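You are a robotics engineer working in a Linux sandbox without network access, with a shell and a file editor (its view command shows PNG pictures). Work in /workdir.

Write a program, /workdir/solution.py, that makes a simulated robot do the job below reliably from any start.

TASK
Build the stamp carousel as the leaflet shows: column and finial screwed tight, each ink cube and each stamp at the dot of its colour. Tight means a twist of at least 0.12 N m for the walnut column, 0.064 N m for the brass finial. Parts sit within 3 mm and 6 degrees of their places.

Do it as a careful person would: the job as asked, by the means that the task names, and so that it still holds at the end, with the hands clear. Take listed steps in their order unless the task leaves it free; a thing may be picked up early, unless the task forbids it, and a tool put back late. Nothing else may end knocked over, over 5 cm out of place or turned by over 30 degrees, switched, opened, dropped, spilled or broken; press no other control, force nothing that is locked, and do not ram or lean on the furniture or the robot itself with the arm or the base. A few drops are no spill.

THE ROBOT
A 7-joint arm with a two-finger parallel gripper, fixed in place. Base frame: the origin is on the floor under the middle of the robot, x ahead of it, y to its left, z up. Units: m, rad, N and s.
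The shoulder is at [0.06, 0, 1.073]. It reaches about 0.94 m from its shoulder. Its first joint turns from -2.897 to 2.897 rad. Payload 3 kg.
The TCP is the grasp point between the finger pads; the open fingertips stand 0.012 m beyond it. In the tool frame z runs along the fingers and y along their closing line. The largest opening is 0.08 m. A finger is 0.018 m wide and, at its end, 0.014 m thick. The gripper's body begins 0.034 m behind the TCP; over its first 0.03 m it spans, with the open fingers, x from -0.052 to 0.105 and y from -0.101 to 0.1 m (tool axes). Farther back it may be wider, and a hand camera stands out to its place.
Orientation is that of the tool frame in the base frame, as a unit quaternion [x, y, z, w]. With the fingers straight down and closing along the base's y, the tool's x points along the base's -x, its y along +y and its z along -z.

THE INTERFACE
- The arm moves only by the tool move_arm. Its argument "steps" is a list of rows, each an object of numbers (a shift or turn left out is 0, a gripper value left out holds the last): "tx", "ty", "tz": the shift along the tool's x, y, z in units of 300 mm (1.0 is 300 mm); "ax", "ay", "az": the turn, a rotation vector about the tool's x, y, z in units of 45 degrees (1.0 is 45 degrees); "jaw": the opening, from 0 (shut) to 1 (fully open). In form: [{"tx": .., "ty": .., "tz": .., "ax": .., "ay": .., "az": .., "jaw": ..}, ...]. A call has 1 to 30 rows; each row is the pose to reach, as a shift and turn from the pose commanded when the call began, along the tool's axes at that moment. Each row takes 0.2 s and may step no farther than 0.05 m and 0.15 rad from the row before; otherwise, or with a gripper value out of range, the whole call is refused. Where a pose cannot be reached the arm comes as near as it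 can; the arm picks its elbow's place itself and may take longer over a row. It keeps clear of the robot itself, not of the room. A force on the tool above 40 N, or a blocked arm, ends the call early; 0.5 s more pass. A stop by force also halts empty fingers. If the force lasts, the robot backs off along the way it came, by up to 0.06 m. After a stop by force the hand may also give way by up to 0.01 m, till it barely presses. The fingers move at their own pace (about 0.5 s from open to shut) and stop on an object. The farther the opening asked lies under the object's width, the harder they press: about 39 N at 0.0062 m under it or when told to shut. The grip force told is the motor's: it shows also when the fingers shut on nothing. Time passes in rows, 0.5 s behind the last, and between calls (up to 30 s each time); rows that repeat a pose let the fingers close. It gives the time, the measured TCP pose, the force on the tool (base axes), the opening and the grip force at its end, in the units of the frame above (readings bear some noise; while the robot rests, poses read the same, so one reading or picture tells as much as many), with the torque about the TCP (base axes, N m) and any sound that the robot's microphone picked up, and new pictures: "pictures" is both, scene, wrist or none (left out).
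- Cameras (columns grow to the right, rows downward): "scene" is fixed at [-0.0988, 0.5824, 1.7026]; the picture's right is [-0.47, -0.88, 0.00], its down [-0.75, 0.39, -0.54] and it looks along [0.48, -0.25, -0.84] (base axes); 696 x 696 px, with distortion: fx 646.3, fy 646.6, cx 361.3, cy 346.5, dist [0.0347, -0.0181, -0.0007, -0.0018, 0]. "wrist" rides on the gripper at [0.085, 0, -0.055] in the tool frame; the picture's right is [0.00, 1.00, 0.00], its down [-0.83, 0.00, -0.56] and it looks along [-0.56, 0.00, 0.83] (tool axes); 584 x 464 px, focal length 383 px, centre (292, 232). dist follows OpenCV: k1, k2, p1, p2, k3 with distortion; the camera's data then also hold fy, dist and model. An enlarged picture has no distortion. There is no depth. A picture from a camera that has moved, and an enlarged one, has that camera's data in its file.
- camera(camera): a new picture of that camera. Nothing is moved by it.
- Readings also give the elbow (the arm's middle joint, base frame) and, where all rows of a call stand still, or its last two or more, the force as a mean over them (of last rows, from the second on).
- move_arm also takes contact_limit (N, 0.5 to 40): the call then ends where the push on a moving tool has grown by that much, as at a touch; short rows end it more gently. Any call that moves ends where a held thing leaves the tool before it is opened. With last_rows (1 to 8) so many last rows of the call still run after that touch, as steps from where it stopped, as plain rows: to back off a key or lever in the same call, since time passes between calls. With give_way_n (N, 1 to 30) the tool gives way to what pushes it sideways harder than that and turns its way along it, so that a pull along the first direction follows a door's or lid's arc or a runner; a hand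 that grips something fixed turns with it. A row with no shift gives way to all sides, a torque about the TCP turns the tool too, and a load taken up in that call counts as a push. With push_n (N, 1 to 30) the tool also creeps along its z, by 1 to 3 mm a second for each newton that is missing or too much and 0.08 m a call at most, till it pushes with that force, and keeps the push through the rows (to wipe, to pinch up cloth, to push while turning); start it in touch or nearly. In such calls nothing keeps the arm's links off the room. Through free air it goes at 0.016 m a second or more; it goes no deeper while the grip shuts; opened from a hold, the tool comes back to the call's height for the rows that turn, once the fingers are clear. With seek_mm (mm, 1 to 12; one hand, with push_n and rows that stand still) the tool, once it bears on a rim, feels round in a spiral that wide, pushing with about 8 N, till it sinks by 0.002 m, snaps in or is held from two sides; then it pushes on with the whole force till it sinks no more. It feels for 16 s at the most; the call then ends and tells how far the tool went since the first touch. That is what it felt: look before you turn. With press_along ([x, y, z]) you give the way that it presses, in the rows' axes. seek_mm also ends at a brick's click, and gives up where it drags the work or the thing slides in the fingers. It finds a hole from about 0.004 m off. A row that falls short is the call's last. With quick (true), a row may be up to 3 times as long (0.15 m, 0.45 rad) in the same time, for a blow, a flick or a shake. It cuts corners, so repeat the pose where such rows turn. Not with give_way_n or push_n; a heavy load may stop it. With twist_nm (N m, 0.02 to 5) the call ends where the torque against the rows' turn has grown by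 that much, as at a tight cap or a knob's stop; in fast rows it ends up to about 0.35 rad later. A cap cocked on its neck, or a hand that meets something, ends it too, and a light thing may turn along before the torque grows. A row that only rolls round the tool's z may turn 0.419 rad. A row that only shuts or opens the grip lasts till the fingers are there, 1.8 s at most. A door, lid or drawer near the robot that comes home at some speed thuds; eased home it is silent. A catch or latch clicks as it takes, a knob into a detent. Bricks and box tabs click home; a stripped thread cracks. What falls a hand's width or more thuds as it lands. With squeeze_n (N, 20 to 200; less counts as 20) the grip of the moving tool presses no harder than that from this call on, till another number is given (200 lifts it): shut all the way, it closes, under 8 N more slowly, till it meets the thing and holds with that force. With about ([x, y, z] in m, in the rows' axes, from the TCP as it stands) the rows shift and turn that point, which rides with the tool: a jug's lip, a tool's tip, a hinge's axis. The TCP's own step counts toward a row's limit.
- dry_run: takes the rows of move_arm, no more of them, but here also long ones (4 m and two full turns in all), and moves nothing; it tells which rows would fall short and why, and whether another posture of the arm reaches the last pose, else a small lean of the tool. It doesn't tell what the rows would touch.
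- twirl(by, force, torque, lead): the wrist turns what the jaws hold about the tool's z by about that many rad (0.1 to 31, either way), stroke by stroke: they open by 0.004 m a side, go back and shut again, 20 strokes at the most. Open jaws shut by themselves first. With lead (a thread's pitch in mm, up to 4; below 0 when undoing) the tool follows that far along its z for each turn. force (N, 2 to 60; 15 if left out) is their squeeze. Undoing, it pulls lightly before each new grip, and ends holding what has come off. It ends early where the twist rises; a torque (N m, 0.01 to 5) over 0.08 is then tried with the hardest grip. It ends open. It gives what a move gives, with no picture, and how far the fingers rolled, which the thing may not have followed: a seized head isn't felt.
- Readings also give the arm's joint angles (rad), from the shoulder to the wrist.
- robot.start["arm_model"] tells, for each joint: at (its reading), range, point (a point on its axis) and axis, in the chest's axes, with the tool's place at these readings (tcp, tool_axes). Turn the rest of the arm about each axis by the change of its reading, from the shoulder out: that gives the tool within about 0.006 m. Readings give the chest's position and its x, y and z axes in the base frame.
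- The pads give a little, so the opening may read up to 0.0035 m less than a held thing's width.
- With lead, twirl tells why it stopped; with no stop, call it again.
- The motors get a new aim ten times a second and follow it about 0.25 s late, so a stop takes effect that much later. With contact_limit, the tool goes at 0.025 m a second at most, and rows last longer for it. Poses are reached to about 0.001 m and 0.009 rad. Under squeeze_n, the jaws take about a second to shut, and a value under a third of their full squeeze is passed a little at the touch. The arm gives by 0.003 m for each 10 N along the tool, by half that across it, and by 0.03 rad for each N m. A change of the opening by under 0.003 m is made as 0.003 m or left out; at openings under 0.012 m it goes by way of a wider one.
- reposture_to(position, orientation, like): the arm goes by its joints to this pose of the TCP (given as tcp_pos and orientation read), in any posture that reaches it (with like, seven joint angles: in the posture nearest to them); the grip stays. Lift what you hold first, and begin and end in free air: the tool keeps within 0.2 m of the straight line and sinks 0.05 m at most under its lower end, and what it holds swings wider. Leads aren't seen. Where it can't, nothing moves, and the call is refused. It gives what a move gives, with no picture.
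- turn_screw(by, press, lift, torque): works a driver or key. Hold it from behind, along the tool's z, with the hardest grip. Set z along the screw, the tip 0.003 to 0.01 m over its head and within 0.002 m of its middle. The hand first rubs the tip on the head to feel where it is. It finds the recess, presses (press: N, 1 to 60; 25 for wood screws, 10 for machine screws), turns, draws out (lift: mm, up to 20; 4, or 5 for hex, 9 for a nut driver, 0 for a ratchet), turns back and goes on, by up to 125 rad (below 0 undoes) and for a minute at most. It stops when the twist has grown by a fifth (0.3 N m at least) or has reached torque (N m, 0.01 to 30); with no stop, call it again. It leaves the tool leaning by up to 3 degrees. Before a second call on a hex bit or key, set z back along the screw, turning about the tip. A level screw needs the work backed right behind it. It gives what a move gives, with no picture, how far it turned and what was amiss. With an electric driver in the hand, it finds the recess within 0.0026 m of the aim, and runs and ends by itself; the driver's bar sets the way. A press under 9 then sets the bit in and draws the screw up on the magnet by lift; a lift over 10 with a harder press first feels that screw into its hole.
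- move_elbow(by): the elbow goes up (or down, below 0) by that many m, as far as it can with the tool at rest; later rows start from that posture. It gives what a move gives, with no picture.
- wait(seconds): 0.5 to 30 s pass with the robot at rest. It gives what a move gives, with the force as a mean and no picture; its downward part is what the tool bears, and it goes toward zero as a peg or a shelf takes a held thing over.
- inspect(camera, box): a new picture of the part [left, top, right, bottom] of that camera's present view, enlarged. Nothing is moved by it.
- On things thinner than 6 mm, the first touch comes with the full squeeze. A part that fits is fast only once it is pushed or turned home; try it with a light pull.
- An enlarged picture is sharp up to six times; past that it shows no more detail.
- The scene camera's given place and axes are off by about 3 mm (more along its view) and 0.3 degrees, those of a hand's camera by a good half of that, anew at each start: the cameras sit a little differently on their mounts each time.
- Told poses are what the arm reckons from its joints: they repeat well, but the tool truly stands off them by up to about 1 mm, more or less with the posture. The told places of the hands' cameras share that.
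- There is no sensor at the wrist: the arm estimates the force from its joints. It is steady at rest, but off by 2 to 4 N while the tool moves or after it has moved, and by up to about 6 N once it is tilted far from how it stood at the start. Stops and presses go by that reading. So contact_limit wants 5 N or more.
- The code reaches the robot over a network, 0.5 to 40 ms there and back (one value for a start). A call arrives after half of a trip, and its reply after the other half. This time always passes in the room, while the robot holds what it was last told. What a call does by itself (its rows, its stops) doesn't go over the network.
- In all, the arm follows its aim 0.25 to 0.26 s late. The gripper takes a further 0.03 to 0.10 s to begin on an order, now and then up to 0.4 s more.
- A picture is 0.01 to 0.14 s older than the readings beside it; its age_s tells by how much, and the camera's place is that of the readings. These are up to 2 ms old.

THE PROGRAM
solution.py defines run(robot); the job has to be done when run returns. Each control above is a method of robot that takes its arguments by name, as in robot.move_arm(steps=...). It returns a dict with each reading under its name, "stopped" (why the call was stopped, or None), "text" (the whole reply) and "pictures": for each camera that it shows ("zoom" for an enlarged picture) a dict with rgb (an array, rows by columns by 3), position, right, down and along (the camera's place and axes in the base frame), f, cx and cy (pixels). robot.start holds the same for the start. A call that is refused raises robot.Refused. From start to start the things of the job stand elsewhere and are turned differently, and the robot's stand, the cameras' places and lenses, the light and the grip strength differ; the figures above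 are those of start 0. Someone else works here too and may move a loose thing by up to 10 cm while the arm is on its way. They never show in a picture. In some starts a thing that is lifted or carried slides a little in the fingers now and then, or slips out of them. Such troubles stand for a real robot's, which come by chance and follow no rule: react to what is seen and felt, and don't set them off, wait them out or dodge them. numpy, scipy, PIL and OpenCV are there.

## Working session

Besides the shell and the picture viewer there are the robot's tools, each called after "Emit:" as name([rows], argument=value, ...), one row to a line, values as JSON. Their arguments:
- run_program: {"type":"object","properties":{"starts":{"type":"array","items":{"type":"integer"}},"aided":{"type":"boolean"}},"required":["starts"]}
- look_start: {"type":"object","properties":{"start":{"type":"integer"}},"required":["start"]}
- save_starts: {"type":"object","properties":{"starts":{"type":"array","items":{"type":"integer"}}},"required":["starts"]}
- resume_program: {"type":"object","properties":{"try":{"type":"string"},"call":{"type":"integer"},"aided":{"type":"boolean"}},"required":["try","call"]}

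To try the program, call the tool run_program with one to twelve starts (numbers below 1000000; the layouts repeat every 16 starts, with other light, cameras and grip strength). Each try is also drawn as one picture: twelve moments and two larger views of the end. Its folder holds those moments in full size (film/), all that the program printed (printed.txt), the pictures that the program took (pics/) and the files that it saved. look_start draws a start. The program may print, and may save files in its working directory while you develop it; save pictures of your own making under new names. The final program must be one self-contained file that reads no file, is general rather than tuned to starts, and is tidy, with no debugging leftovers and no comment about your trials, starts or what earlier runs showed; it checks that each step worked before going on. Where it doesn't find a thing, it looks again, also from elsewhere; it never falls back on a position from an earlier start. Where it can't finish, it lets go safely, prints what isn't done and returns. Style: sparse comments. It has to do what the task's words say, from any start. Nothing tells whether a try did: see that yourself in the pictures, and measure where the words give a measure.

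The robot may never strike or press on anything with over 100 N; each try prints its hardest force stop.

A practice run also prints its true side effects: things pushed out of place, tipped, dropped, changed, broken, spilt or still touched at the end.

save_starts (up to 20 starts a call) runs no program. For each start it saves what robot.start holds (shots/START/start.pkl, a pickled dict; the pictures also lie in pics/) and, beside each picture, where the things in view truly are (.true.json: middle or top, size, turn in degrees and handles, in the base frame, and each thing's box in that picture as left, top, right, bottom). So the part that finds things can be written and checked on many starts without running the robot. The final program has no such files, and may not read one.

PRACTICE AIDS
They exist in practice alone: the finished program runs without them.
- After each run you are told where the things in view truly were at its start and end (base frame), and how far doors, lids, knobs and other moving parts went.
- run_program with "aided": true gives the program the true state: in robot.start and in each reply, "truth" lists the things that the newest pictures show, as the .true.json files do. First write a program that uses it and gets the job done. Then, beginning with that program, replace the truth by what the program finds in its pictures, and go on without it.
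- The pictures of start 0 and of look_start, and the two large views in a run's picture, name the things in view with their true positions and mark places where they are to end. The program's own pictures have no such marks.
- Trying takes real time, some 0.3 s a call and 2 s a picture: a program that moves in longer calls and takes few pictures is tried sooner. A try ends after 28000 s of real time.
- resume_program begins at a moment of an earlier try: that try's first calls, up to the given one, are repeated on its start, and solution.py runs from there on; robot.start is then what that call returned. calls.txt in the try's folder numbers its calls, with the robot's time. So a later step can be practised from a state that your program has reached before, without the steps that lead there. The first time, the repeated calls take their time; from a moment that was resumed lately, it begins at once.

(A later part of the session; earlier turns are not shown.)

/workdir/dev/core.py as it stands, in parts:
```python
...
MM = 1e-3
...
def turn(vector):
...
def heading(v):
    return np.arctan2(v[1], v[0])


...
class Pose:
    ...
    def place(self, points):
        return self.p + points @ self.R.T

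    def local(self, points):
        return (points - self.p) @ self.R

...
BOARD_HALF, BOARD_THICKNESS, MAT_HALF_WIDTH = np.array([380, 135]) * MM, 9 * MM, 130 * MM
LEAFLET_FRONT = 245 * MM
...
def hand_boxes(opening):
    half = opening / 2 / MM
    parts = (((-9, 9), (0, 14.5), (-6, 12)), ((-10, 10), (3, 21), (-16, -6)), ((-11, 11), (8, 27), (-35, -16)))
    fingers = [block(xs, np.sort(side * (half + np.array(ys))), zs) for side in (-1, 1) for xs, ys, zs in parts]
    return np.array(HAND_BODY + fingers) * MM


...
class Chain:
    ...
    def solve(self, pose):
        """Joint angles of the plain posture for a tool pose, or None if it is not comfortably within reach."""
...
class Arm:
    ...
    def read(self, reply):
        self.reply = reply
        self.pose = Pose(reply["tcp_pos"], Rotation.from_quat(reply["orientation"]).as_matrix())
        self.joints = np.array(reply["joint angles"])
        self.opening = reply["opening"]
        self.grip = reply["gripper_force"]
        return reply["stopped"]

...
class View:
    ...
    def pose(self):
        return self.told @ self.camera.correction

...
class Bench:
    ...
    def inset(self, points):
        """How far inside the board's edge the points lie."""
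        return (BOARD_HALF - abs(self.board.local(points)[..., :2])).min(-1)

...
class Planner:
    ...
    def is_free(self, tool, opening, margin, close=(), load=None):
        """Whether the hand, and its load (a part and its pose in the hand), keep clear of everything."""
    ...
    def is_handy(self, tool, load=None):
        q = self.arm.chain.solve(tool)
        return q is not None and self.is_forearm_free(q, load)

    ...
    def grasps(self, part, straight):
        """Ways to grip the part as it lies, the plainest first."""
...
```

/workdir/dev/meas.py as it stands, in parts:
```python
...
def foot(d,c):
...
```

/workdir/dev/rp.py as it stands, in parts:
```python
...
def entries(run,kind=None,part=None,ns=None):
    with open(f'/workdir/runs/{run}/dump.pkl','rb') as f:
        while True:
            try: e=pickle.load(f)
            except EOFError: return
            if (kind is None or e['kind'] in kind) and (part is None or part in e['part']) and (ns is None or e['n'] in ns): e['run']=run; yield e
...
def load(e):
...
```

Emit:
run_program(starts=[1,3,14,4], aided=true)

```text
start 1: the program ran to its end; ended at 716 s after 387 calls; force stops 0; side effects: none; picture: runs/016_start1/film.png
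truly, at the start (base frame, m): carousel foot middle [0.482, 0.342, 0.764], turned -44.0 degrees; red ink cube middle [0.389, 0.44, 0.759], turned -36.0 degrees; green ink cube middle [0.295, 0.311, 0.757], turned -170.0 degrees; blue ink cube middle [0.437, 0.49, 0.759], turned -36.0 degrees; black ink cube middle [0.336, 0.386, 0.759], turned -50.0 degrees; notched wheel middle [0.271, 0.592, 0.759], turned -25.0 degrees; pink flower stamp middle [0.769, 0.195, 0.781], turned -53.0 degrees; orange flower stamp middle [0.507, 0.017, 0.747], turned -100.0 degrees; yellow flower stamp middle [0.73, 0.103, 0.781], turned -165.0 degrees; green flower stamp middle [0.664, 0.018, 0.781], turned -2.0 degrees; blue flower stamp middle [0.684, 0.242, 0.781], turned -44.0 degrees; purple flower stamp middle [0.649, 0.175, 0.781], turned -23.0 degrees; walnut column middle [0.62, 0.291, 0.811], turned -44.0 degrees; brass finial middle [0.399, 0.201, 0.75], turned -88.0 degrees; teal craft board middle [0.475, 0.335, 0.751], turned -44.0 degrees
truly, at the end (base frame, m): carousel foot middle [0.482, 0.342, 0.764], turned -44.0 degrees; red ink cube middle [0.42, 0.342, 0.771], turned -44.0 degrees; green ink cube middle [0.483, 0.28, 0.771], turned -134.0 degrees; blue ink cube middle [0.544, 0.342, 0.771], turned -135.0 degrees; notched wheel middle [0.482, 0.342, 0.872], turned -45.0 degrees; pink flower stamp middle [0.769, 0.194, 0.781], turned -53.0 degrees; orange flower stamp middle [0.507, 0.017, 0.747], turned -100.0 degrees; yellow flower stamp middle [0.73, 0.103, 0.781], turned -165.0 degrees; green flower stamp middle [0.664, 0.018, 0.781], turned -2.0 degrees; blue flower stamp middle [0.684, 0.242, 0.781], turned -44.0 degrees; purple flower stamp middle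 [0.649, 0.175, 0.781], turned -23.0 degrees; walnut column middle [0.482, 0.342, 0.829], turned 5.0 degrees; brass finial middle [0.399, 0.201, 0.75], turned -88.0 degrees; teal craft board middle [0.475, 0.335, 0.751], turned -44.0 degrees
Mishap: the hand cannot get at the brass finial
Mishap: the hand cannot get at the brass finial
Mishap: the hand cannot get at the brass finial
Mishap: the hand cannot get at the brass finial
Mishap: the hand cannot get at the brass finial
Mishap: the hand cannot get at the brass finial
Not in place: yellow stamp, orange stamp, pink stamp, purple stamp, blue stamp, green stamp, brass finial

start 3: the program ran to its end; ended at 1328 s after 666 calls; force stops 0; side effects: none; picture: runs/016_start3/film.png
truly, at the start (base frame, m): carousel foot middle [0.134, 0.617, 0.764], turned 0.0 degrees; red ink cube middle [-0.001, 0.622, 0.759], turned 8.0 degrees; green ink cube middle [-0.067, 0.46, 0.756], turned -155.0 degrees; blue ink cube middle [-0.001, 0.692, 0.759], turned 8.0 degrees; black ink cube middle [-0.002, 0.515, 0.759], turned 82.0 degrees; notched wheel middle [-0.208, 0.632, 0.759], turned 68.0 degrees; pink flower stamp middle [0.433, 0.675, 0.781], turned 79.0 degrees; orange flower stamp middle [0.349, 0.474, 0.781], turned 111.0 degrees; yellow flower stamp middle [0.449, 0.602, 0.781], turned 0.0 degrees; green flower stamp middle [0.576, 0.486, 0.754], turned 89.0 degrees; blue flower stamp middle [0.335, 0.706, 0.781], turned -121.0 degrees; purple flower stamp middle [0.354, 0.607, 0.781], turned 0.0 degrees; walnut column middle [0.269, 0.677, 0.811], turned 0.0 degrees; brass finial middle [0.234, 0.511, 0.759], turned -90.0 degrees
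truly, at the end (base frame, m): carousel foot middle [0.134, 0.617, 0.764], turned 0.0 degrees; red ink cube middle [0.09, 0.573, 0.771], turned 0.0 degrees; green ink cube middle [0.178, 0.573, 0.771], turned -179.0 degrees; blue ink cube middle [0.178, 0.66, 0.771], turned -90.0 degrees; black ink cube middle [0.09, 0.661, 0.771], turned 0.0 degrees; notched wheel middle [0.134, 0.617, 0.872], turned 0.0 degrees; pink flower stamp middle [0.134, 0.558, 0.853], turned 68.0 degrees; orange flower stamp middle [0.185, 0.589, 0.853], turned 161.0 degrees; yellow flower stamp middle [0.187, 0.648, 0.853], turned 107.0 degrees; green flower stamp middle [0.136, 0.678, 0.853], turned 21.0 degrees; blue flower stamp middle [0.08, 0.648, 0.853], turned 108.0 degrees; purple flower stamp middle [0.082, 0.588, 0.853], turned -75.0 degrees; walnut column middle [0.134, 0.617, 0.829], turned 52.0 degrees; brass finial middle [0.134, 0.617, 0.893], turned -37.0 degrees; teal craft board middle [0.134, 0.607, 0.751], turned 0.0 degrees
The carousel is built.

start 14: the program ran to its end; ended at 1573 s after 788 calls; force stops 0; side effects: none; picture: runs/016_start14/film.png
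truly, at the start (base frame, m): carousel foot middle [0.134, 0.475, 0.764], turned 0.0 degrees; red ink cube middle [-0.001, 0.48, 0.759], turned 8.0 degrees; green ink cube middle [-0.056, 0.334, 0.759], turned 137.0 degrees; blue ink cube middle [-0.001, 0.55, 0.759], turned 8.0 degrees; black ink cube middle [0.023, 0.335, 0.759], turned 47.0 degrees; notched wheel middle [-0.178, 0.508, 0.759], turned -105.0 degrees; pink flower stamp middle [0.438, 0.586, 0.781], turned -159.0 degrees; orange flower stamp middle [0.349, 0.385, 0.781], turned 0.0 degrees; yellow flower stamp middle [0.449, 0.46, 0.781], turned 0.0 degrees; green flower stamp middle [0.423, 0.378, 0.781], turned 144.0 degrees; blue flower stamp middle [0.349, 0.545, 0.781], turned 0.0 degrees; purple flower stamp middle [0.354, 0.465, 0.781], turned 0.0 degrees; walnut column middle [0.269, 0.535, 0.811], turned 0.0 degrees; brass finial middle [0.251, 0.291, 0.75], turned -124.0 degrees; teal craft board middle [0.134, 0.465, 0.751], turned 0.0 degrees
truly, at the end (base frame, m): carousel foot middle [0.133, 0.474, 0.764], turned 0.0 degrees; red ink cube middle [0.089, 0.43, 0.771], turned 0.0 degrees; green ink cube middle [0.177, 0.43, 0.771], turned 91.0 degrees; blue ink cube middle [0.177, 0.518, 0.771], turned -89.0 degrees; black ink cube middle [0.089, 0.518, 0.771], turned 1.0 degrees; notched wheel middle [0.133, 0.474, 0.872], turned -4.0 degrees; pink flower stamp middle [0.127, 0.414, 0.853], turned 179.0 degrees; orange flower stamp middle [0.181, 0.441, 0.853], turned 46.0 degrees; yellow flower stamp middle [0.186, 0.5, 0.853], turned 108.0 degrees; green flower stamp middle [0.139, 0.536, 0.853], turned -35.0 degrees; blue flower stamp middle [0.291, 0.703, 0.754], turned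 -92.0 degrees; purple flower stamp middle [0.081, 0.449, 0.853], turned 166.0 degrees; walnut column middle [0.133, 0.474, 0.829], turned 50.0 degrees; brass finial middle [0.133, 0.474, 0.893], turned -117.0 degrees; teal craft board middle [0.134, 0.465, 0.751], turned 0.0 degrees
Mishap: the fingers met something on their way to the brass finial
Mishap: the purple stamp is not in its place
Mishap: the blue stamp slipped out of the fingers
Mishap: the hand cannot get at the blue stamp
Mishap: the hand cannot get at the blue stamp
Mishap: the hand cannot get at the blue stamp
Mishap: the hand cannot get at the blue stamp
Mishap: the hand cannot get at the blue stamp
Not in place: blue stamp

start 4: the program ran to its end; ended at 1346 s after 659 calls; force stops 0; side effects: none; picture: runs/016_start4/film.png
truly, at the start (base frame, m): carousel foot middle [0.24, 0.511, 0.764], turned 0.0 degrees; red ink cube middle [0.105, 0.516, 0.759], turned 8.0 degrees; blue ink cube middle [0.105, 0.586, 0.759], turned 8.0 degrees; notched wheel middle [-0.11, 0.586, 0.759], turned -135.0 degrees; pink flower stamp middle [0.55, 0.576, 0.781], turned 0.0 degrees; orange flower stamp middle [0.461, 0.414, 0.781], turned -44.0 degrees; yellow flower stamp middle [0.573, 0.457, 0.781], turned -33.0 degrees; green flower stamp middle [0.542, 0.311, 0.753], turned 152.0 degrees; blue flower stamp middle [0.437, 0.605, 0.781], turned 42.0 degrees; purple flower stamp middle [0.443, 0.497, 0.781], turned 125.0 degrees; walnut column middle [0.375, 0.571, 0.811], turned 0.0 degrees; brass finial middle [0.39, 0.385, 0.759], turned -82.0 degrees; teal craft board middle [0.24, 0.501, 0.751], turned 0.0 degrees
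truly, at the end (base frame, m): carousel foot middle [0.24, 0.511, 0.764], turned 0.0 degrees; red ink cube middle [0.197, 0.466, 0.771], turned 0.0 degrees; green ink cube middle [0.284, 0.467, 0.771], turned 89.0 degrees; blue ink cube middle [0.284, 0.555, 0.771], turned -90.0 degrees; black ink cube middle [0.196, 0.554, 0.771], turned 180.0 degrees; notched wheel middle [0.24, 0.511, 0.872], turned -41.0 degrees; pink flower stamp middle [0.2, 0.466, 0.853], turned -40.0 degrees; orange flower stamp middle [0.259, 0.454, 0.853], turned -25.0 degrees; yellow flower stamp middle [0.297, 0.5, 0.853], turned 56.0 degrees; green flower stamp middle [0.28, 0.555, 0.853], turned 76.0 degrees; blue flower stamp middle [0.222, 0.567, 0.853], turned -168.0 degrees; purple flower stamp middle [0.182, 0.523, 0.853], turned 13.0 degrees; walnut column middle [0.24, 0.511, 0.829], turned 43.0 degrees; brass finial middle [0.24, 0.511, 0.893], turned -5.0 degrees; teal craft board middle [0.24, 0.501, 0.751], turned 0.0 degrees
The carousel is built.
```

```bash
cd /workdir; G='finial|TROUBLE|STEP|FIND|ROOM' W=170 dev/lg 016_start1 0 400 | grep -v 'see [a-z]* \(stamp\|cube\)' | head -60
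```

```text
 0 0.0 STEP survey
 11 10.1 see brass finial e0.70 c0.80 [399.6 200.9 751.5] t0.0 y-0.7 ERR [0.6 -0.1 1.5] tt0
 11 10.1 FIND orange stamp
 57 84.1 STEP install black cube
 96 147.6 STEP install blue cube
 131 209.2 STEP install green cube
 188 303.7 STEP install red cube
 217 350.3 STEP confirm black cube blue cube green cube red cube
 224 362.9 STEP install walnut column
 293 562.0 STEP install wheel
 325 619.4 STEP install brass finial
 325 619.4 MAKE_ROOM brass finial
 325 619.4 TROUBLE the hand cannot get at the brass finial
 335 635.0 see brass finial e0.71 c0.73 [399.1 200.7 750.2] t0.0 y0.2 ERR [0.1 -0.3 0.2] tt0
 335 635.0 MAKE_ROOM brass finial
 335 635.0 TROUBLE the hand cannot get at the brass finial
 345 651.1 see brass finial e0.73 c0.76 [399.3 200.8 750.1] t0.0 y-2.0 ERR [0.3 -0.2 0.1] tt0
 345 651.1 MAKE_ROOM brass finial
 345 651.1 TROUBLE the hand cannot get at the brass finial
 355 667.2 see brass finial e0.70 c0.69 [399.1 200.7 749.6] t0.0 y-1.4 ERR [0.1 -0.3 -0.4] tt0
 355 667.2 MAKE_ROOM brass finial
 355 667.2 TROUBLE the hand cannot get at the brass finial
 365 681.5 see brass finial e0.73 c0.76 [399.4 200.6 750.3] t0.0 y-1.2 ERR [0.4 -0.4 0.3] tt0
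 365 681.5 MAKE_ROOM brass finial
 365 681.5 TROUBLE the hand cannot get at the brass finial
 375 696.0 see brass finial e0.72 c0.76 [399.3 200.6 750.5] t0.0 y-5.4 ERR [0.3 -0.4 0.5] tt0
 381 705.2 see brass finial e0.83 c0.86 [399.2 201.1 750.5] t0.0 y-5.2 ERR [0.2 0.1 0.5] tt0
 381 705.2 MAKE_ROOM brass finial
 381 705.2 TROUBLE the hand cannot get at the brass finial
 384 712.8 STEP sweep [0]
```

```bash
cd /workdir; G='TROUBLE|STEP|FIND|ROOM|UNWIND| take|put_aside' W=140 dev/lg 016_start14 | head -90
```

```text
 0 0.0 STEP survey
 33 49.5 STEP install black cube
 41 67.7 take black cube 14 pitch -4 lean 4
 50 81.5 put_aside 0
 65 104.4 take black cube 14 pitch 0 lean 0
 92 145.5 STEP install blue cube
 99 158.9 take blue cube 14 pitch 0 lean 0
 124 204.3 STEP install green cube
 132 222.1 take green cube 14 pitch -4 lean 4
 139 233.0 put_aside 0
 152 254.2 take green cube 14 pitch 0 lean 0
 180 296.6 STEP install red cube
 187 307.2 take red cube 14 pitch 0 lean 0
 208 342.8 STEP confirm black cube blue cube green cube red cube
 215 355.4 STEP install walnut column
 222 368.7 take walnut column 104 pitch 0 lean 0
 278 547.8 UNWIND [0.7 0.1 0.8 2.4 -0.1 0.7 -1.5]
 286 562.0 STEP install wheel
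 293 575.7 take wheel 13 pitch 0 lean 0
 310 607.5 UNWIND [0.4 0. 1. 2.4 -0. 0.7 -3.1]
 318 621.6 STEP install brass finial
 326 640.9 take brass finial 8 pitch -148 lean 32
 329 647.7 TROUBLE the fingers met something on their way to the brass finial
 337 660.5 UNWIND [0.8 -0.4 0.5 2.4 0.1 1.4 -0.3]
 343 671.8 UNWIND [2. -0.2 -0. 2.3 0.1 1.4 0.4]
 352 687.0 take brass finial 8 pitch -148 lean 32
 363 709.0 put_aside 1
 372 728.6 UNWIND [1.7 1.1 0.8 1.4 -1.2 1.7 -0.4]
 380 743.6 take brass finial 13 pitch -60 lean 31
 389 758.0 put_aside 0
 404 785.5 take brass finial 8 pitch 0 lean 0
 473 1036.5 STEP install yellow stamp
 481 1052.9 take yellow stamp 53 pitch 0 lean 0
 501 1086.6 UNWIND [0. 0.5 1.3 2.3 -0.6 0.9 -1.9]
 509 1100.5 STEP install orange stamp
 517 1117.7 take orange stamp 53 pitch 0 lean 0
 545 1163.1 STEP install pink stamp
 553 1179.2 take pink stamp 53 pitch 0 lean 0
 583 1227.9 STEP install purple stamp
 587 1235.6 UNWIND [0.3 0.4 0.7 2.2 -0.4 0.6 1.7]
 592 1244.8 take purple stamp 53 pitch 0 lean 0
 622 1299.0 TROUBLE the purple stamp is not in its place
 645 1339.0 take purple stamp 53 pitch 0 lean 0
 676 1399.0 STEP install blue stamp
 683 1410.4 take blue stamp 53 pitch 0 lean 0
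 694 1427.6 TROUBLE the blue stamp slipped out of the fingers
 704 1441.9 MAKE_ROOM blue stamp
 704 1441.9 TROUBLE the hand cannot get at the blue stamp
 714 1455.5 MAKE_ROOM blue stamp
 714 1455.5 TROUBLE the hand cannot get at the blue stamp
 724 1468.3 MAKE_ROOM blue stamp
 724 1468.3 TROUBLE the hand cannot get at the blue stamp
 734 1480.9 MAKE_ROOM blue stamp
 734 1480.9 TROUBLE the hand cannot get at the blue stamp
 744 1493.5 MAKE_ROOM blue stamp
 744 1493.5 TROUBLE the hand cannot get at the blue stamp
 747 1499.0 STEP install green stamp
 754 1512.1 take green stamp 53 pitch 0 lean 0
 784 1563.5 STEP sweep [0]
```

View /workdir/runs/016_start1/film.png

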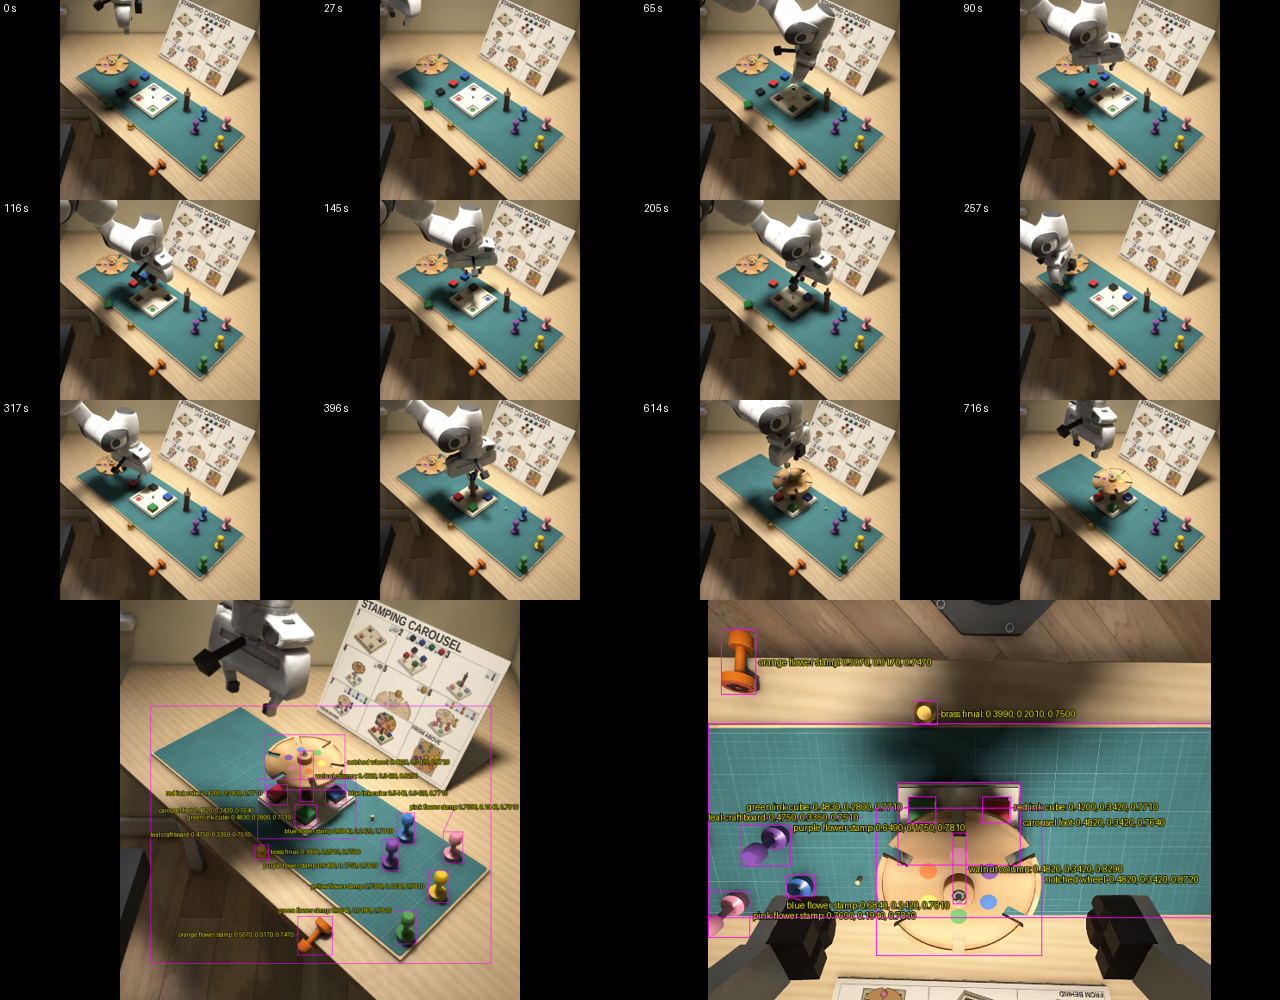

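```bash
cd /workdir/dev; cat > t_pl.py <<'E'
from rp import *
import types
def planner(run,start,n,name):
    e=[e for e in entries(run) if e['n']<=n][-1]
    e['views']=[]; B,_,_=load(e); part=next(p for p in B.parts if p.name==name)
    st=pickle.load(open(f'/workdir/shots/{start}/start.pkl','rb'))
    arm=Arm(types.SimpleNamespace(start=st)); return B,part,Planner(B,arm),e
def why(P,part,g,margin=.004):
    B=P.bench; out=[]
    c=g.tool.place(hand_boxes(g.opening).reshape(-1,3)); x,y,z=B.board.local(c).T; z=z+BOARD_THICKNESS*(B.inset(c)<-3*MM)
    out.append('zmin %.1f'%(z.min()*1e3)); out.append('leaf' if np.any((y>LEAFLET_FRONT+.45*z)&(z<.29)) else '')
    close=(B.foot,B.wheel,part)
    out.append([int(P.is_free(g.tool+(g.hover.p-g.tool.p)*t,g.opening,margin,close)) for t in (0,.25,.5,1)])
    out.append([(P.arm.chain.solve(t) is not None,P.is_handy(t)) for t in (g.tool,g.hover)])
    return out
if __name__=='__main__':
    B,part,P,e=planner('016_start1',1,345,'brass finial')
    print(B.board.p,np.degrees(B.board.yaw),B.board.local(part.pose.p)*1e3,B.inset(part.middle),'foot',B.board.local(B.foot.pose.p)*1e3)
    for g in P.grasps(part,True)[:24:2]: print('%.0f'%np.degrees(g.tool.yaw-B.board.yaw),why(P,part,g))
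    B,part,P,e=planner('016_start14',14,724,'blue stamp')
    print(B.board.local(part.middle)*1e3,np.degrees(heading(part.pose.axis)-B.board.yaw),np.degrees(part.pose.tilt))
    for g in P.grasps(part,False)[:400:25]: print(g.style[0],'%.0f'%np.degrees(g.style[1]),'%.0f'%np.degrees(g.tool.yaw-B.board.yaw),why(P,part,g))
E
OMP_NUM_THREADS=1 python3 t_pl.py
```

```text
[0.5 0.3 0.7] -44.311805725097656 [  39.5 -147.6   -9.2] -0.012636313481708239 foot [ 0.4 11.1  0. ]
-67 ['zmin -6.2', '', [0, 1, 1, 1], [(False, False), (True, True)]]
-82 ['zmin -6.2', '', [0, 1, 1, 1], [(False, False), (True, True)]]
-97 ['zmin -6.2', '', [0, 1, 1, 1], [(False, False), (True, True)]]
-112 ['zmin -6.2', '', [0, 1, 1, 1], [(False, False), (True, True)]]
-127 ['zmin -6.2', '', [0, 0, 0, 1], [(False, False), (True, True)]]
218 ['zmin -6.2', '', [0, 0, 0, 0], [(False, False), (True, True)]]
203 ['zmin -6.2', '', [0, 0, 0, 0], [(False, False), (True, True)]]
188 ['zmin -6.2', '', [0, 0, 0, 0], [(False, False), (True, True)]]
173 ['zmin -6.2', '', [0, 0, 0, 0], [(False, False), (True, True)]]
158 ['zmin -6.2', '', [0, 0, 0, 0], [(False, False), (True, True)]]
143 ['zmin -6.2', '', [0, 1, 1, 1], [(False, False), (False, False)]]
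128 ['zmin -6.2', '', [0, 1, 0, 0], [(False, False), (False, False)]]
[154.7 238.1   4.7] 169.21313234689853 95.63764968728783
53 96 -11 ['zmin 6.7', 'leaf', [0, 0, 0, 0], [(True, True), (True, True)]]
7 92 -11 ['zmin 10.7', 'leaf', [0, 0, 0, 0], [(True, True), (True, True)]]
7 108 -11 ['zmin 9.4', 'leaf', [0, 0, 0, 0], [(True, True), (True, True)]]
53 132 -11 ['zmin -8.4', 'leaf', [0, 0, 0, 0], [(True, True), (True, True)]]
30 88 -11 ['zmin 7.8', 'leaf', [0, 0, 0, 0], [(True, True), (True, True)]]
30 -100 169 ['zmin 8.3', 'leaf', [0, 0, 0, 0], [(True, True), (True, True)]]
7 64 -11 ['zmin 7.3', 'leaf', [0, 0, 0, 0], [(True, True), (True, True)]]
53 -100 172 ['zmin -2.2', 'leaf', [0, 0, 0, 0], [(True, True), (True, True)]]
30 116 -11 ['zmin 6.2', 'leaf', [0, 0, 0, 0], [(True, True), (True, True)]]
53 72 -16 ['zmin -4.7', 'leaf', [0, 0, 0, 0], [(True, False), (True, True)]]
7 -72 169 ['zmin 9.9', 'leaf', [0, 0, 0, 0], [(False, False), (False, False)]]
7 140 -11 ['zmin -20.6', 'leaf', [0, 0, 0, 0], [(True, True), (False, False)]]
53 -92 170 ['zmin -0.3', 'leaf', [0, 0, 0, 0], [(True, False), (True, True)]]
53 116 -18 ['zmin -2.5', 'leaf', [0, 0, 0, 0], [(False, False), (False, False)]]
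53 132 -23 ['zmin -10.9', 'leaf', [0, 0, 0, 0], [(False, False), (False, False)]]
7 112 -5 ['zmin -0.4', 'leaf', [0, 0, 0, 1], [(True, True), (True, True)]]
```

```bash
cd /workdir; W=230 dev/lg 016_start14 583 704 | grep -v 'see [a-z]* cube' | head -70
```

```text
 583 1227.9 see wheel e0.53 c0.80 [133.8 474.4 872.3] t0.1 y88.0 ERR [-0.2 0.4 -0.7] tt2
 583 1227.9 see pink stamp e0.58 c0.45 [131.8 415.2 854.4] t0.0 y-1.5 ERR [0.8 0.2 1.4] tt2
 583 1227.9 home? True pink stamp [0.7 -0.6 0.2]
 583 1227.9 STEP install purple stamp
 587 1235.6 UNWIND [0.3 0.4 0.7 2.2 -0.4 0.6 1.7]
 589 1242.2 reposture_to [338.4 439.7 1049.3] F [-0.2, 2.3, -1.4] op 0.08 [] q [1. -0.1 0. 2.2 0. 1. -0.9]
 592 1244.8 see purple stamp e0.75 c0.84 [354.5 465.9 781.8] t0.0 y-4.9 ERR [0.5 0.9 0.8] tt0
 592 1244.8 take purple stamp 53 pitch 0 lean 0
 601 1258.7 opening 0.0227 26.0
 605 1264.8 load purple stamp e0.71 d [-0. 0.3 0.2] rot [-0.2 -0. 0. ] p [-0. 1.3 60. ] [0.5 1.5 0.8] tt1
 613 1278.4 move_arm [81.6 446.6 880. ] F [0.8, 0.7, 0.1] op 0.0227 ['stopped in row 10: TOUCH'] q [1.2 0.1 0.3 2.6 -0. 0.5 1.1]
 613 1278.4 lowered to -1.8
 622 1299.0 see wheel e0.63 c0.96 [133.5 474.2 872.3] t0.1 y88.5 ERR [0.5 0.2 0.3] tt0
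 622 1299.0 see purple stamp e0.68 c0.56 [80. 443.8 854.6] t0.0 y-77.1 ERR [0. 0.8 1.6] tt0
 622 1299.0 home? False purple stamp [3.1 2.2 0.4]
 622 1299.0 TROUBLE the purple stamp is not in its place
 632 1313.9 see wheel e0.55 c0.99 [133.8 474.3 872.3] t0.0 y88.6 ERR [0.8 0.3 0.3] tt0
 632 1313.9 see purple stamp e0.53 c0.55 [80.2 443.9 852.4] t0.0 y-73.6 ERR [0.2 0.9 -0.6] tt0
 632 1313.9 see blue stamp e0.64 c0.81 [350. 544.9 781.4] t0.0 y2.0 ERR [1. -0.1 0.4] tt0
 632 1313.9 see green stamp e0.63 c0.88 [422.8 377.4 780. ] t0.0 y12.6 ERR [-0.2 -0.6 -1. ] tt0
 638 1328.0 see wheel e0.61 c0.95 [133.2 474.1 872.3] t0.1 y88.6 ERR [0.2 0.1 0.3] tt0
 638 1328.0 see purple stamp e0.66 c0.31 [80.2 444. 854.4] t0.0 y-68.1 ERR [0.2 1. 1.4] tt0
 638 1328.0 home? False purple stamp [2.9 2. 0.1]
 645 1339.0 see purple stamp e0.69 c0.64 [80. 443.8 854.5] t0.0 y-66.8 ERR [-0. 0.8 1.5] tt0
 645 1339.0 take purple stamp 53 pitch 0 lean 0
 653 1355.5 opening 0.0227 25.9
 657 1362.1 load purple stamp e0.78 d [-0. 0.4 1.2] rot [-0.2 -0. 0. ] p [0.2 0.3 61.6] [0.6 0.9 0.3] tt0
 667 1378.2 move_arm [81.9 447. 881.2] F [-2.2, 1.6, 0.2] op 0.0227 ['stopped in row 11: TOUCH'] q [1.3 0.1 0.2 2.6 -0. 0.5 1. ]
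 667 1378.2 lowered to -2.1
 676 1399.0 see wheel e0.61 c0.98 [132.9 474.4 872.3] t0.1 y85.9 ERR [-0.1 0.4 0.3] tt0
 676 1399.0 see purple stamp e0.68 c0.53 [81.2 448.4 854.2] t0.0 y170.6 ERR [0.2 0.4 1.2] tt0
 676 1399.0 home? True purple stamp [-0.1 1.4 -0.1]
 676 1399.0 STEP install blue stamp
 683 1410.4 see blue stamp e0.73 c0.78 [349.6 545.9 782.2] t0.0 y3.3 ERR [0.6 0.9 1.2] tt0
 683 1410.4 take blue stamp 53 pitch 0 lean 0
 692 1424.4 opening 0.0227 26.3
 694 1427.6 move_arm [240.3 541. 939.9] F [-0.8, 1.9, -1.5] op 0.0 ['heard: thud', 'stopped in row 7: the held thing left the tool'] q [0.8 0.3 0.5 2.1 -0.2 0.8 0.3]
 694 1427.6 TROUBLE the blue stamp slipped out of the fingers
 704 1441.9 see wheel e0.55 c0.99 [133.2 474.4 872.3] t0.0 y86.1 ERR [0.2 0.4 0.3] tt0
 704 1441.9 see blue stamp e0.53 c0.59 [292.1 703.2 754.4] t95.9 y-12.2 ERR [1.1 0.2 0.4] tt95
 704 1441.9 see green stamp e0.64 c0.91 [422.5 377.4 780.4] t0.0 y16.9 ERR [-0.5 -0.6 -0.6] tt0
 704 1441.9 MAKE_ROOM blue stamp
 704 1441.9 TROUBLE the hand cannot get at the blue stamp
```

```bash
cd /workdir; ls start0 start0/pics shots/1 shots/1/pics; python3 -c "
import json,glob
f=glob.glob('shots/1/pics/*scene*.true.json')[0]; d=json.load(open(f)); print(type(d), json.dumps(d)[:1500])"; ls; ls runs/016_start14 | grep -v '^v0' ; ls runs/016_start14/film
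```

```text
shots/1:
pics
start.pkl

shots/1/pics:
000_scene.json
000_scene.png
000_scene.true.json
000_wrist.json
000_wrist.png
000_wrist.true.json

start0:
pics

start0/pics:
000_scene.json
000_scene.png
000_wrist.json
000_wrist.png
<class 'dict'> {"time_s": 0.0, "things": [{"name": "carousel foot", "centre": [0.482, 0.342, 0.764], "size": [0.15, 0.15, 0.03], "yaw": -44.0, "tilt": 0, "foot_top_z": [0.749, 0.779], "box": [238, 287, 410, 415]}, {"name": "red ink cube", "centre": [0.389, 0.44, 0.759], "size": [0.032, 0.032, 0.021], "yaw": -36.0, "tilt": 0, "foot_top_z": [0.749, 0.77], "box": [238, 276, 272, 309]}, {"name": "green ink cube", "centre": [0.295, 0.311, 0.757], "size": [0.032, 0.032, 0.021], "yaw": -170.0, "tilt": 21, "foot_top_z": [0.739, 0.775], "box": [151, 346, 185, 383]}, {"name": "blue ink cube", "centre": [0.437, 0.49, 0.759], "size": [0.032, 0.032, 0.021], "yaw": -36.0, "tilt": 0, "foot_top_z": [0.749, 0.77], "box": [279, 252, 312, 284]}, {"name": "black ink cube", "centre": [0.336, 0.386, 0.759], "size": [0.032, 0.032, 0.021], "yaw": -50.0, "tilt": 0, "foot_top_z": [0.749, 0.77], "box": [192, 303, 228, 338]}, {"name": "notched wheel", "centre": [0.271, 0.592, 0.759], "size": [0.16, 0.16, 0.02], "yaw": -25.0, "tilt": 0, "foot_top_z": [0.749, 0.769], "box": [124, 189, 239, 263]}, {"name": "pink flower stamp", "centre": [0.769, 0.195, 0.781], "size": [0.032, 0.032, 0.064], "yaw": -53.0, "tilt": 0, "foot_top_z": [0.749, 0.813], "box": [562, 403, 596, 457]}, {"name": "orange flower stamp", "centre": [0.507, 0.017, 0.747], "size": [0.032, 0.032, 0.064], "yaw": -100.0, "tilt": 112, "foot_top_z": [0.717, 0.777], "box": [309, 550, 369, 617]}, {"name": "yellow flower stamp", "centre": [0.73, 0.103, 0.781], "siz
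dev
pics
runs
shots
solution.py
start0
calls.txt
dump.pkl
film
film.png
log.txt
pics
printed.txt
solution.py
00_0s.png
01_56s.png
02_89s.png
03_146s.png
04_229s.png
05_353s.png
06_527s.png
07_724s.png
08_917s.png
09_1136s.png
10_1330s.png
11_1573s.png
```

View /workdir/runs/016_start14/film.png

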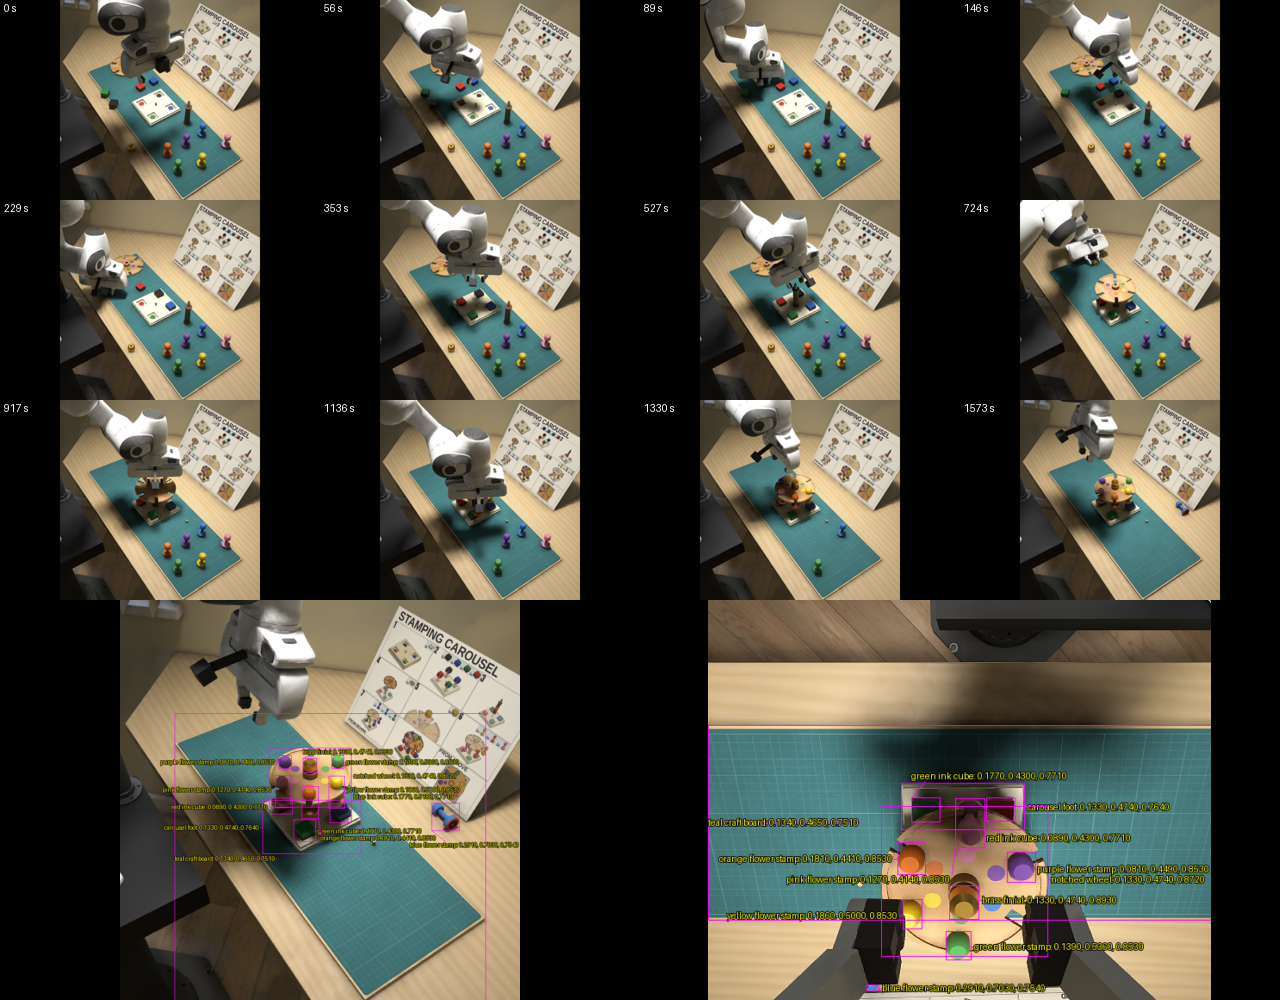

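```bash
cd /workdir; ls runs | head -20; ls runs/001*/pics | head -40; ls dev/*.png dev/*.jpg dev/*.py | tr '\n' ' '
```

```text
002_start0
003_start15
004_start1
005_start2
006_start2
007_start2
008_start2
009_start1
010_start0
010_start14
010_start17
010_start20
010_start29
010_start3
010_start6
010_start9
011_start2
011_start9
012_start2
013_start2
dev/all.png dev/colstat.py dev/core.py dev/d2.py dev/data.py dev/dbg.py dev/ed.py dev/leaf.png dev/leaf.py dev/lib0.py dev/lib1.py dev/meas.py dev/meas2.py dev/meas3.py dev/mont.py dev/off.py dev/rp.py dev/survey_tail.py dev/t.jpg dev/t.png dev/t1.py dev/t1237.png dev/t1385.png dev/t2.png dev/t3.png dev/t4.png dev/t5.png dev/t_close.py dev/t_col.py dev/t_dbg.py dev/t_kin.py dev/t_pl.py dev/t_plan.py dev/t_survey.py dev/tail.py dev/x_push.py dev/x_still.py ls: cannot access 'runs/001*/pics': No such file or directory
```

View /workdir/dev/leaf.png

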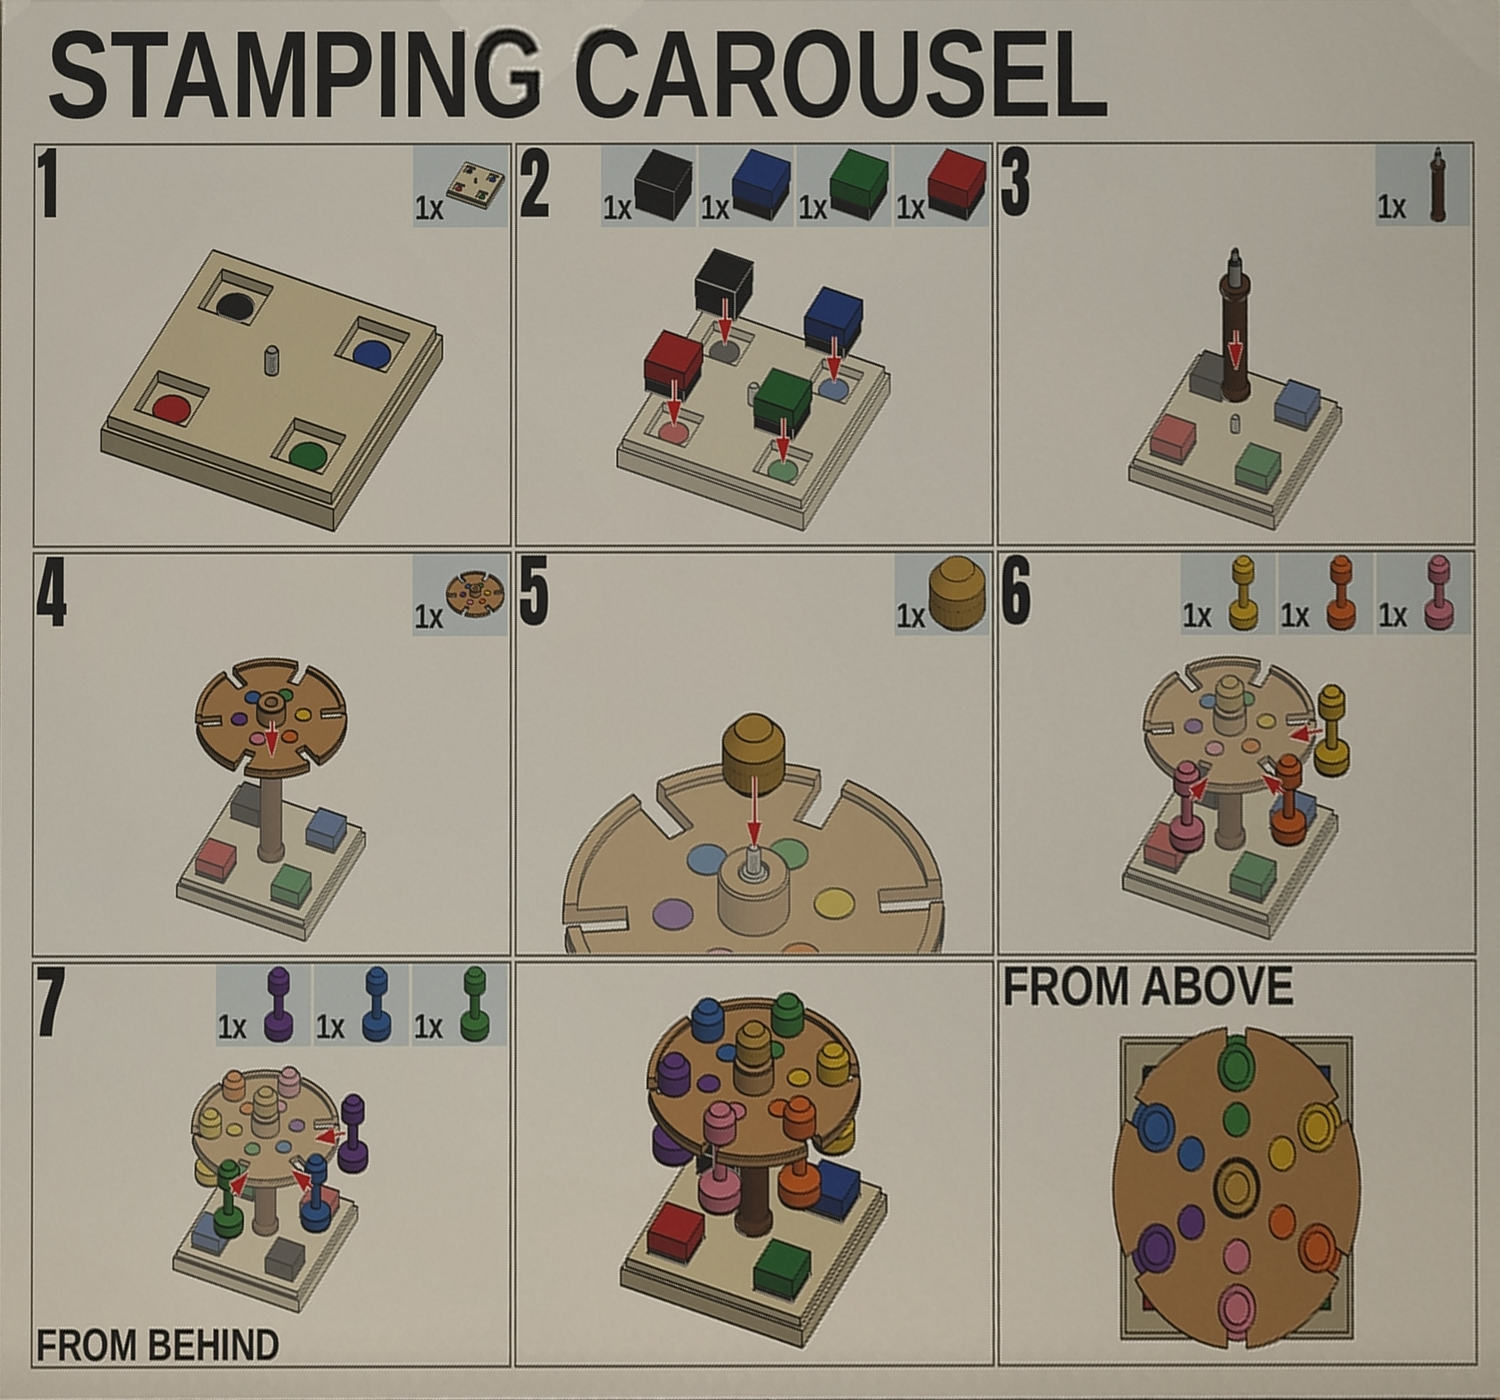

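```bash
cd /workdir; cat dev/leaf.py; ls pics | head -40
```

```text
import cv2, numpy as np, json
d='runs/002_start0/pics/'
def K(j): return np.array([[j['f'],0,j['cx']],[0,j['f'],j['cy']],[0,0,1]])
j1=json.load(open(d+'001_zoom.json'))
src=np.float32([[39,415],[324,25],[549,301],[360,673]])
W,H=1500,1400
dst=np.float32([[0,0],[W,0],[W,H],[0,H]])
Hm=cv2.getPerspectiveTransform(src,dst)
out=cv2.warpPerspective(cv2.imread(d+'001_zoom.png'),Hm,(W,H),flags=cv2.INTER_CUBIC)
for i in (2,3,4,5):
    j=json.load(open(d+'%03d_zoom.json'%i)); im=cv2.imread(d+'%03d_zoom.png'%i)
    M=Hm@K(j1)@np.linalg.inv(K(j))
    w=cv2.warpPerspective(im,M,(W,H),flags=cv2.INTER_CUBIC); m=cv2.warpPerspective(np.ones(im.shape[:2],np.uint8),M,(W,H),flags=cv2.INTER_NEAREST)
    m=cv2.erode(m,np.ones((7,7)))>0
    out[m]=w[m]
cv2.imwrite('dev/leaf.png',out)
ims=[cv2.resize(cv2.imread(f'shots/{s}/pics/000_scene.png'),(464,464),interpolation=cv2.INTER_AREA) for s in range(16)]
cv2.imwrite('dev/all.png',np.vstack([np.hstack(ims[i*4:i*4+4]) for i in range(4)]))
```

```bash
cd /workdir/dev; cat > t_err.py <<'E'
from rp import *
import re
for run in sys.argv[1:]:
    es=list(entries(run,('rem',))); T=es[-1]['truth']; w=T['notched wheel']; c=np.array(T['walnut column']['centre'])
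    L=open(f'/workdir/runs/{run}/log.txt').read(); out=[]
    for k,col in enumerate(("green", "yellow", "orange", "pink", "purple", "blue")):
        t=T[col+' flower stamp']; d=(np.array(t['centre'])-c)*1e3
        a=np.radians(w['yaw']+90-60*k); e=turn(-Z*a)@d
        ld=re.findall(r'load %s stamp.* p \[(.*?)\]'%col,L); hm=re.findall(r'home\? \w+ %s stamp \[(.*?)\]'%col,L)
        out.append('%s true(%.1f %.1f) est(%s) inhand(%s)'%(col[:3],e[0]-60,e[1],' '.join(hm[-1].split()[:2]) if hm else '',' '.join(ld[-1].split()[:2]) if ld else ''))
    print(run); print('  '+'\n  '.join(out))
E
python3 t_err.py 016_start3 016_start4 016_start14 015_start5 015_start3 014_start9
```

```text
016_start3
  gre true(1.0 -2.0) est(1.1 -1.) inhand(0.2 -0.8)
  yel true(1.4 0.3) est(1.2 1.6) inhand(-0.5 -0.5)
  ora true(-1.8 1.3) est(-2.1 1.6) inhand(0.1 0.)
  pin true(-1.0 -0.0) est(-1.4 -0.5) inhand(-0.5 -0.1)
  pur true(-0.5 -0.9) est(0.1 -0.7) inhand(-0.1 -0.1)
  blu true(2.3 0.2) est(2.8 -0.) inhand(0.1 0.1)
016_start4
  gre true(-0.6 -1.3) est(-0.3 -0.4) inhand(0. -0.)
  yel true(-1.9 0.1) est(-2.1 0.7) inhand(0. -0.4)
  ora true(0.1 -0.6) est(-1.1 -0.7) inhand(-0.2 0.5)
  pin true(0.2 -0.7) est(0.4 -1.) inhand(0.1 -0.9)
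  pur true(-0.8 -0.7) est(0. -1.7) inhand(0. 0.5)
  blu true(-1.2 -1.2) est(-0.4 -1.1) inhand(-0.4 -0.7)
016_start14
  gre true(2.3 -1.7) est(0.7 0.2) inhand(0.2 -0.7)
  yel true(-1.0 0.1) est(1.2 -0.4) inhand(-0. -0.8)
  ora true(-1.8 -0.5) est(-1.3 -0.2) inhand(0.3 -0.2)
  pin true(0.3 -1.8) est(0.7 -0.6) inhand(-0.1 -0.1)
  pur true(-2.3 -0.3) est(-0.1 1.4) inhand(0.2 0.3)
  blu true(-62.9 -278.2) est() inhand()
015_start5
  gre true(-0.8 -1.9) est(-1.1 -1.1) inhand(-0.5 0.3)
  yel true(-0.1 -1.3) est(-0.1 -1.5) inhand(0.7 0.4)
  ora true(0.2 0.9) est(-0.2 0.8) inhand(-0.3 0.6)
  pin true(-0.9 0.1) est(-0.7 0.2) inhand(0.5 -0.7)
  pur true(-0.5 -0.0) est(-0.3 -0.) inhand(0.2 -0.1)
  blu true(-1.5 -0.2) est(-1. 0.3) inhand(0.1 -0.2)
015_start3
  gre true(1.2 1.4) est(1.5 0.7) inhand(0. 0.6)
  yel true(-1.4 1.3) est(-1.5 1.1) inhand(-0.1 -0.6)
  ora true(-0.4 1.3) est(-0.3 1.) inhand(0.1 -0.7)
  pin true(-1.7 0.1) est(-1.6 -0.1) inhand(-0.2 0.1)
  pur true(-1.3 -1.0) est(-1. -1.) inhand(-0.2 0.9)
  blu true(0.2 0.5) est(-0.2 0.1) inhand(0.1 0.2)Traceback (most recent call last):
  File "/workdir/dev/t_err.py", line 4, in <module>
    es=list(entries(run,('rem',))); T=es[-1]['truth']; w=T['notched wheel']; c=np.array(T['walnut column']['centre'])
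  File "/workdir/dev/rp.py", line 7, in entries
    with open(f'/workdir/runs/{run}/dump.pkl','rb') as f:
         ~~~~^^^^^^^^^^^^^^^^^^^^^^^^^^^^^^^^^^^^^^
FileNotFoundError: [Errno 2] No such file or directory: '/workdir/runs/014_start9/dump.pkl'
```

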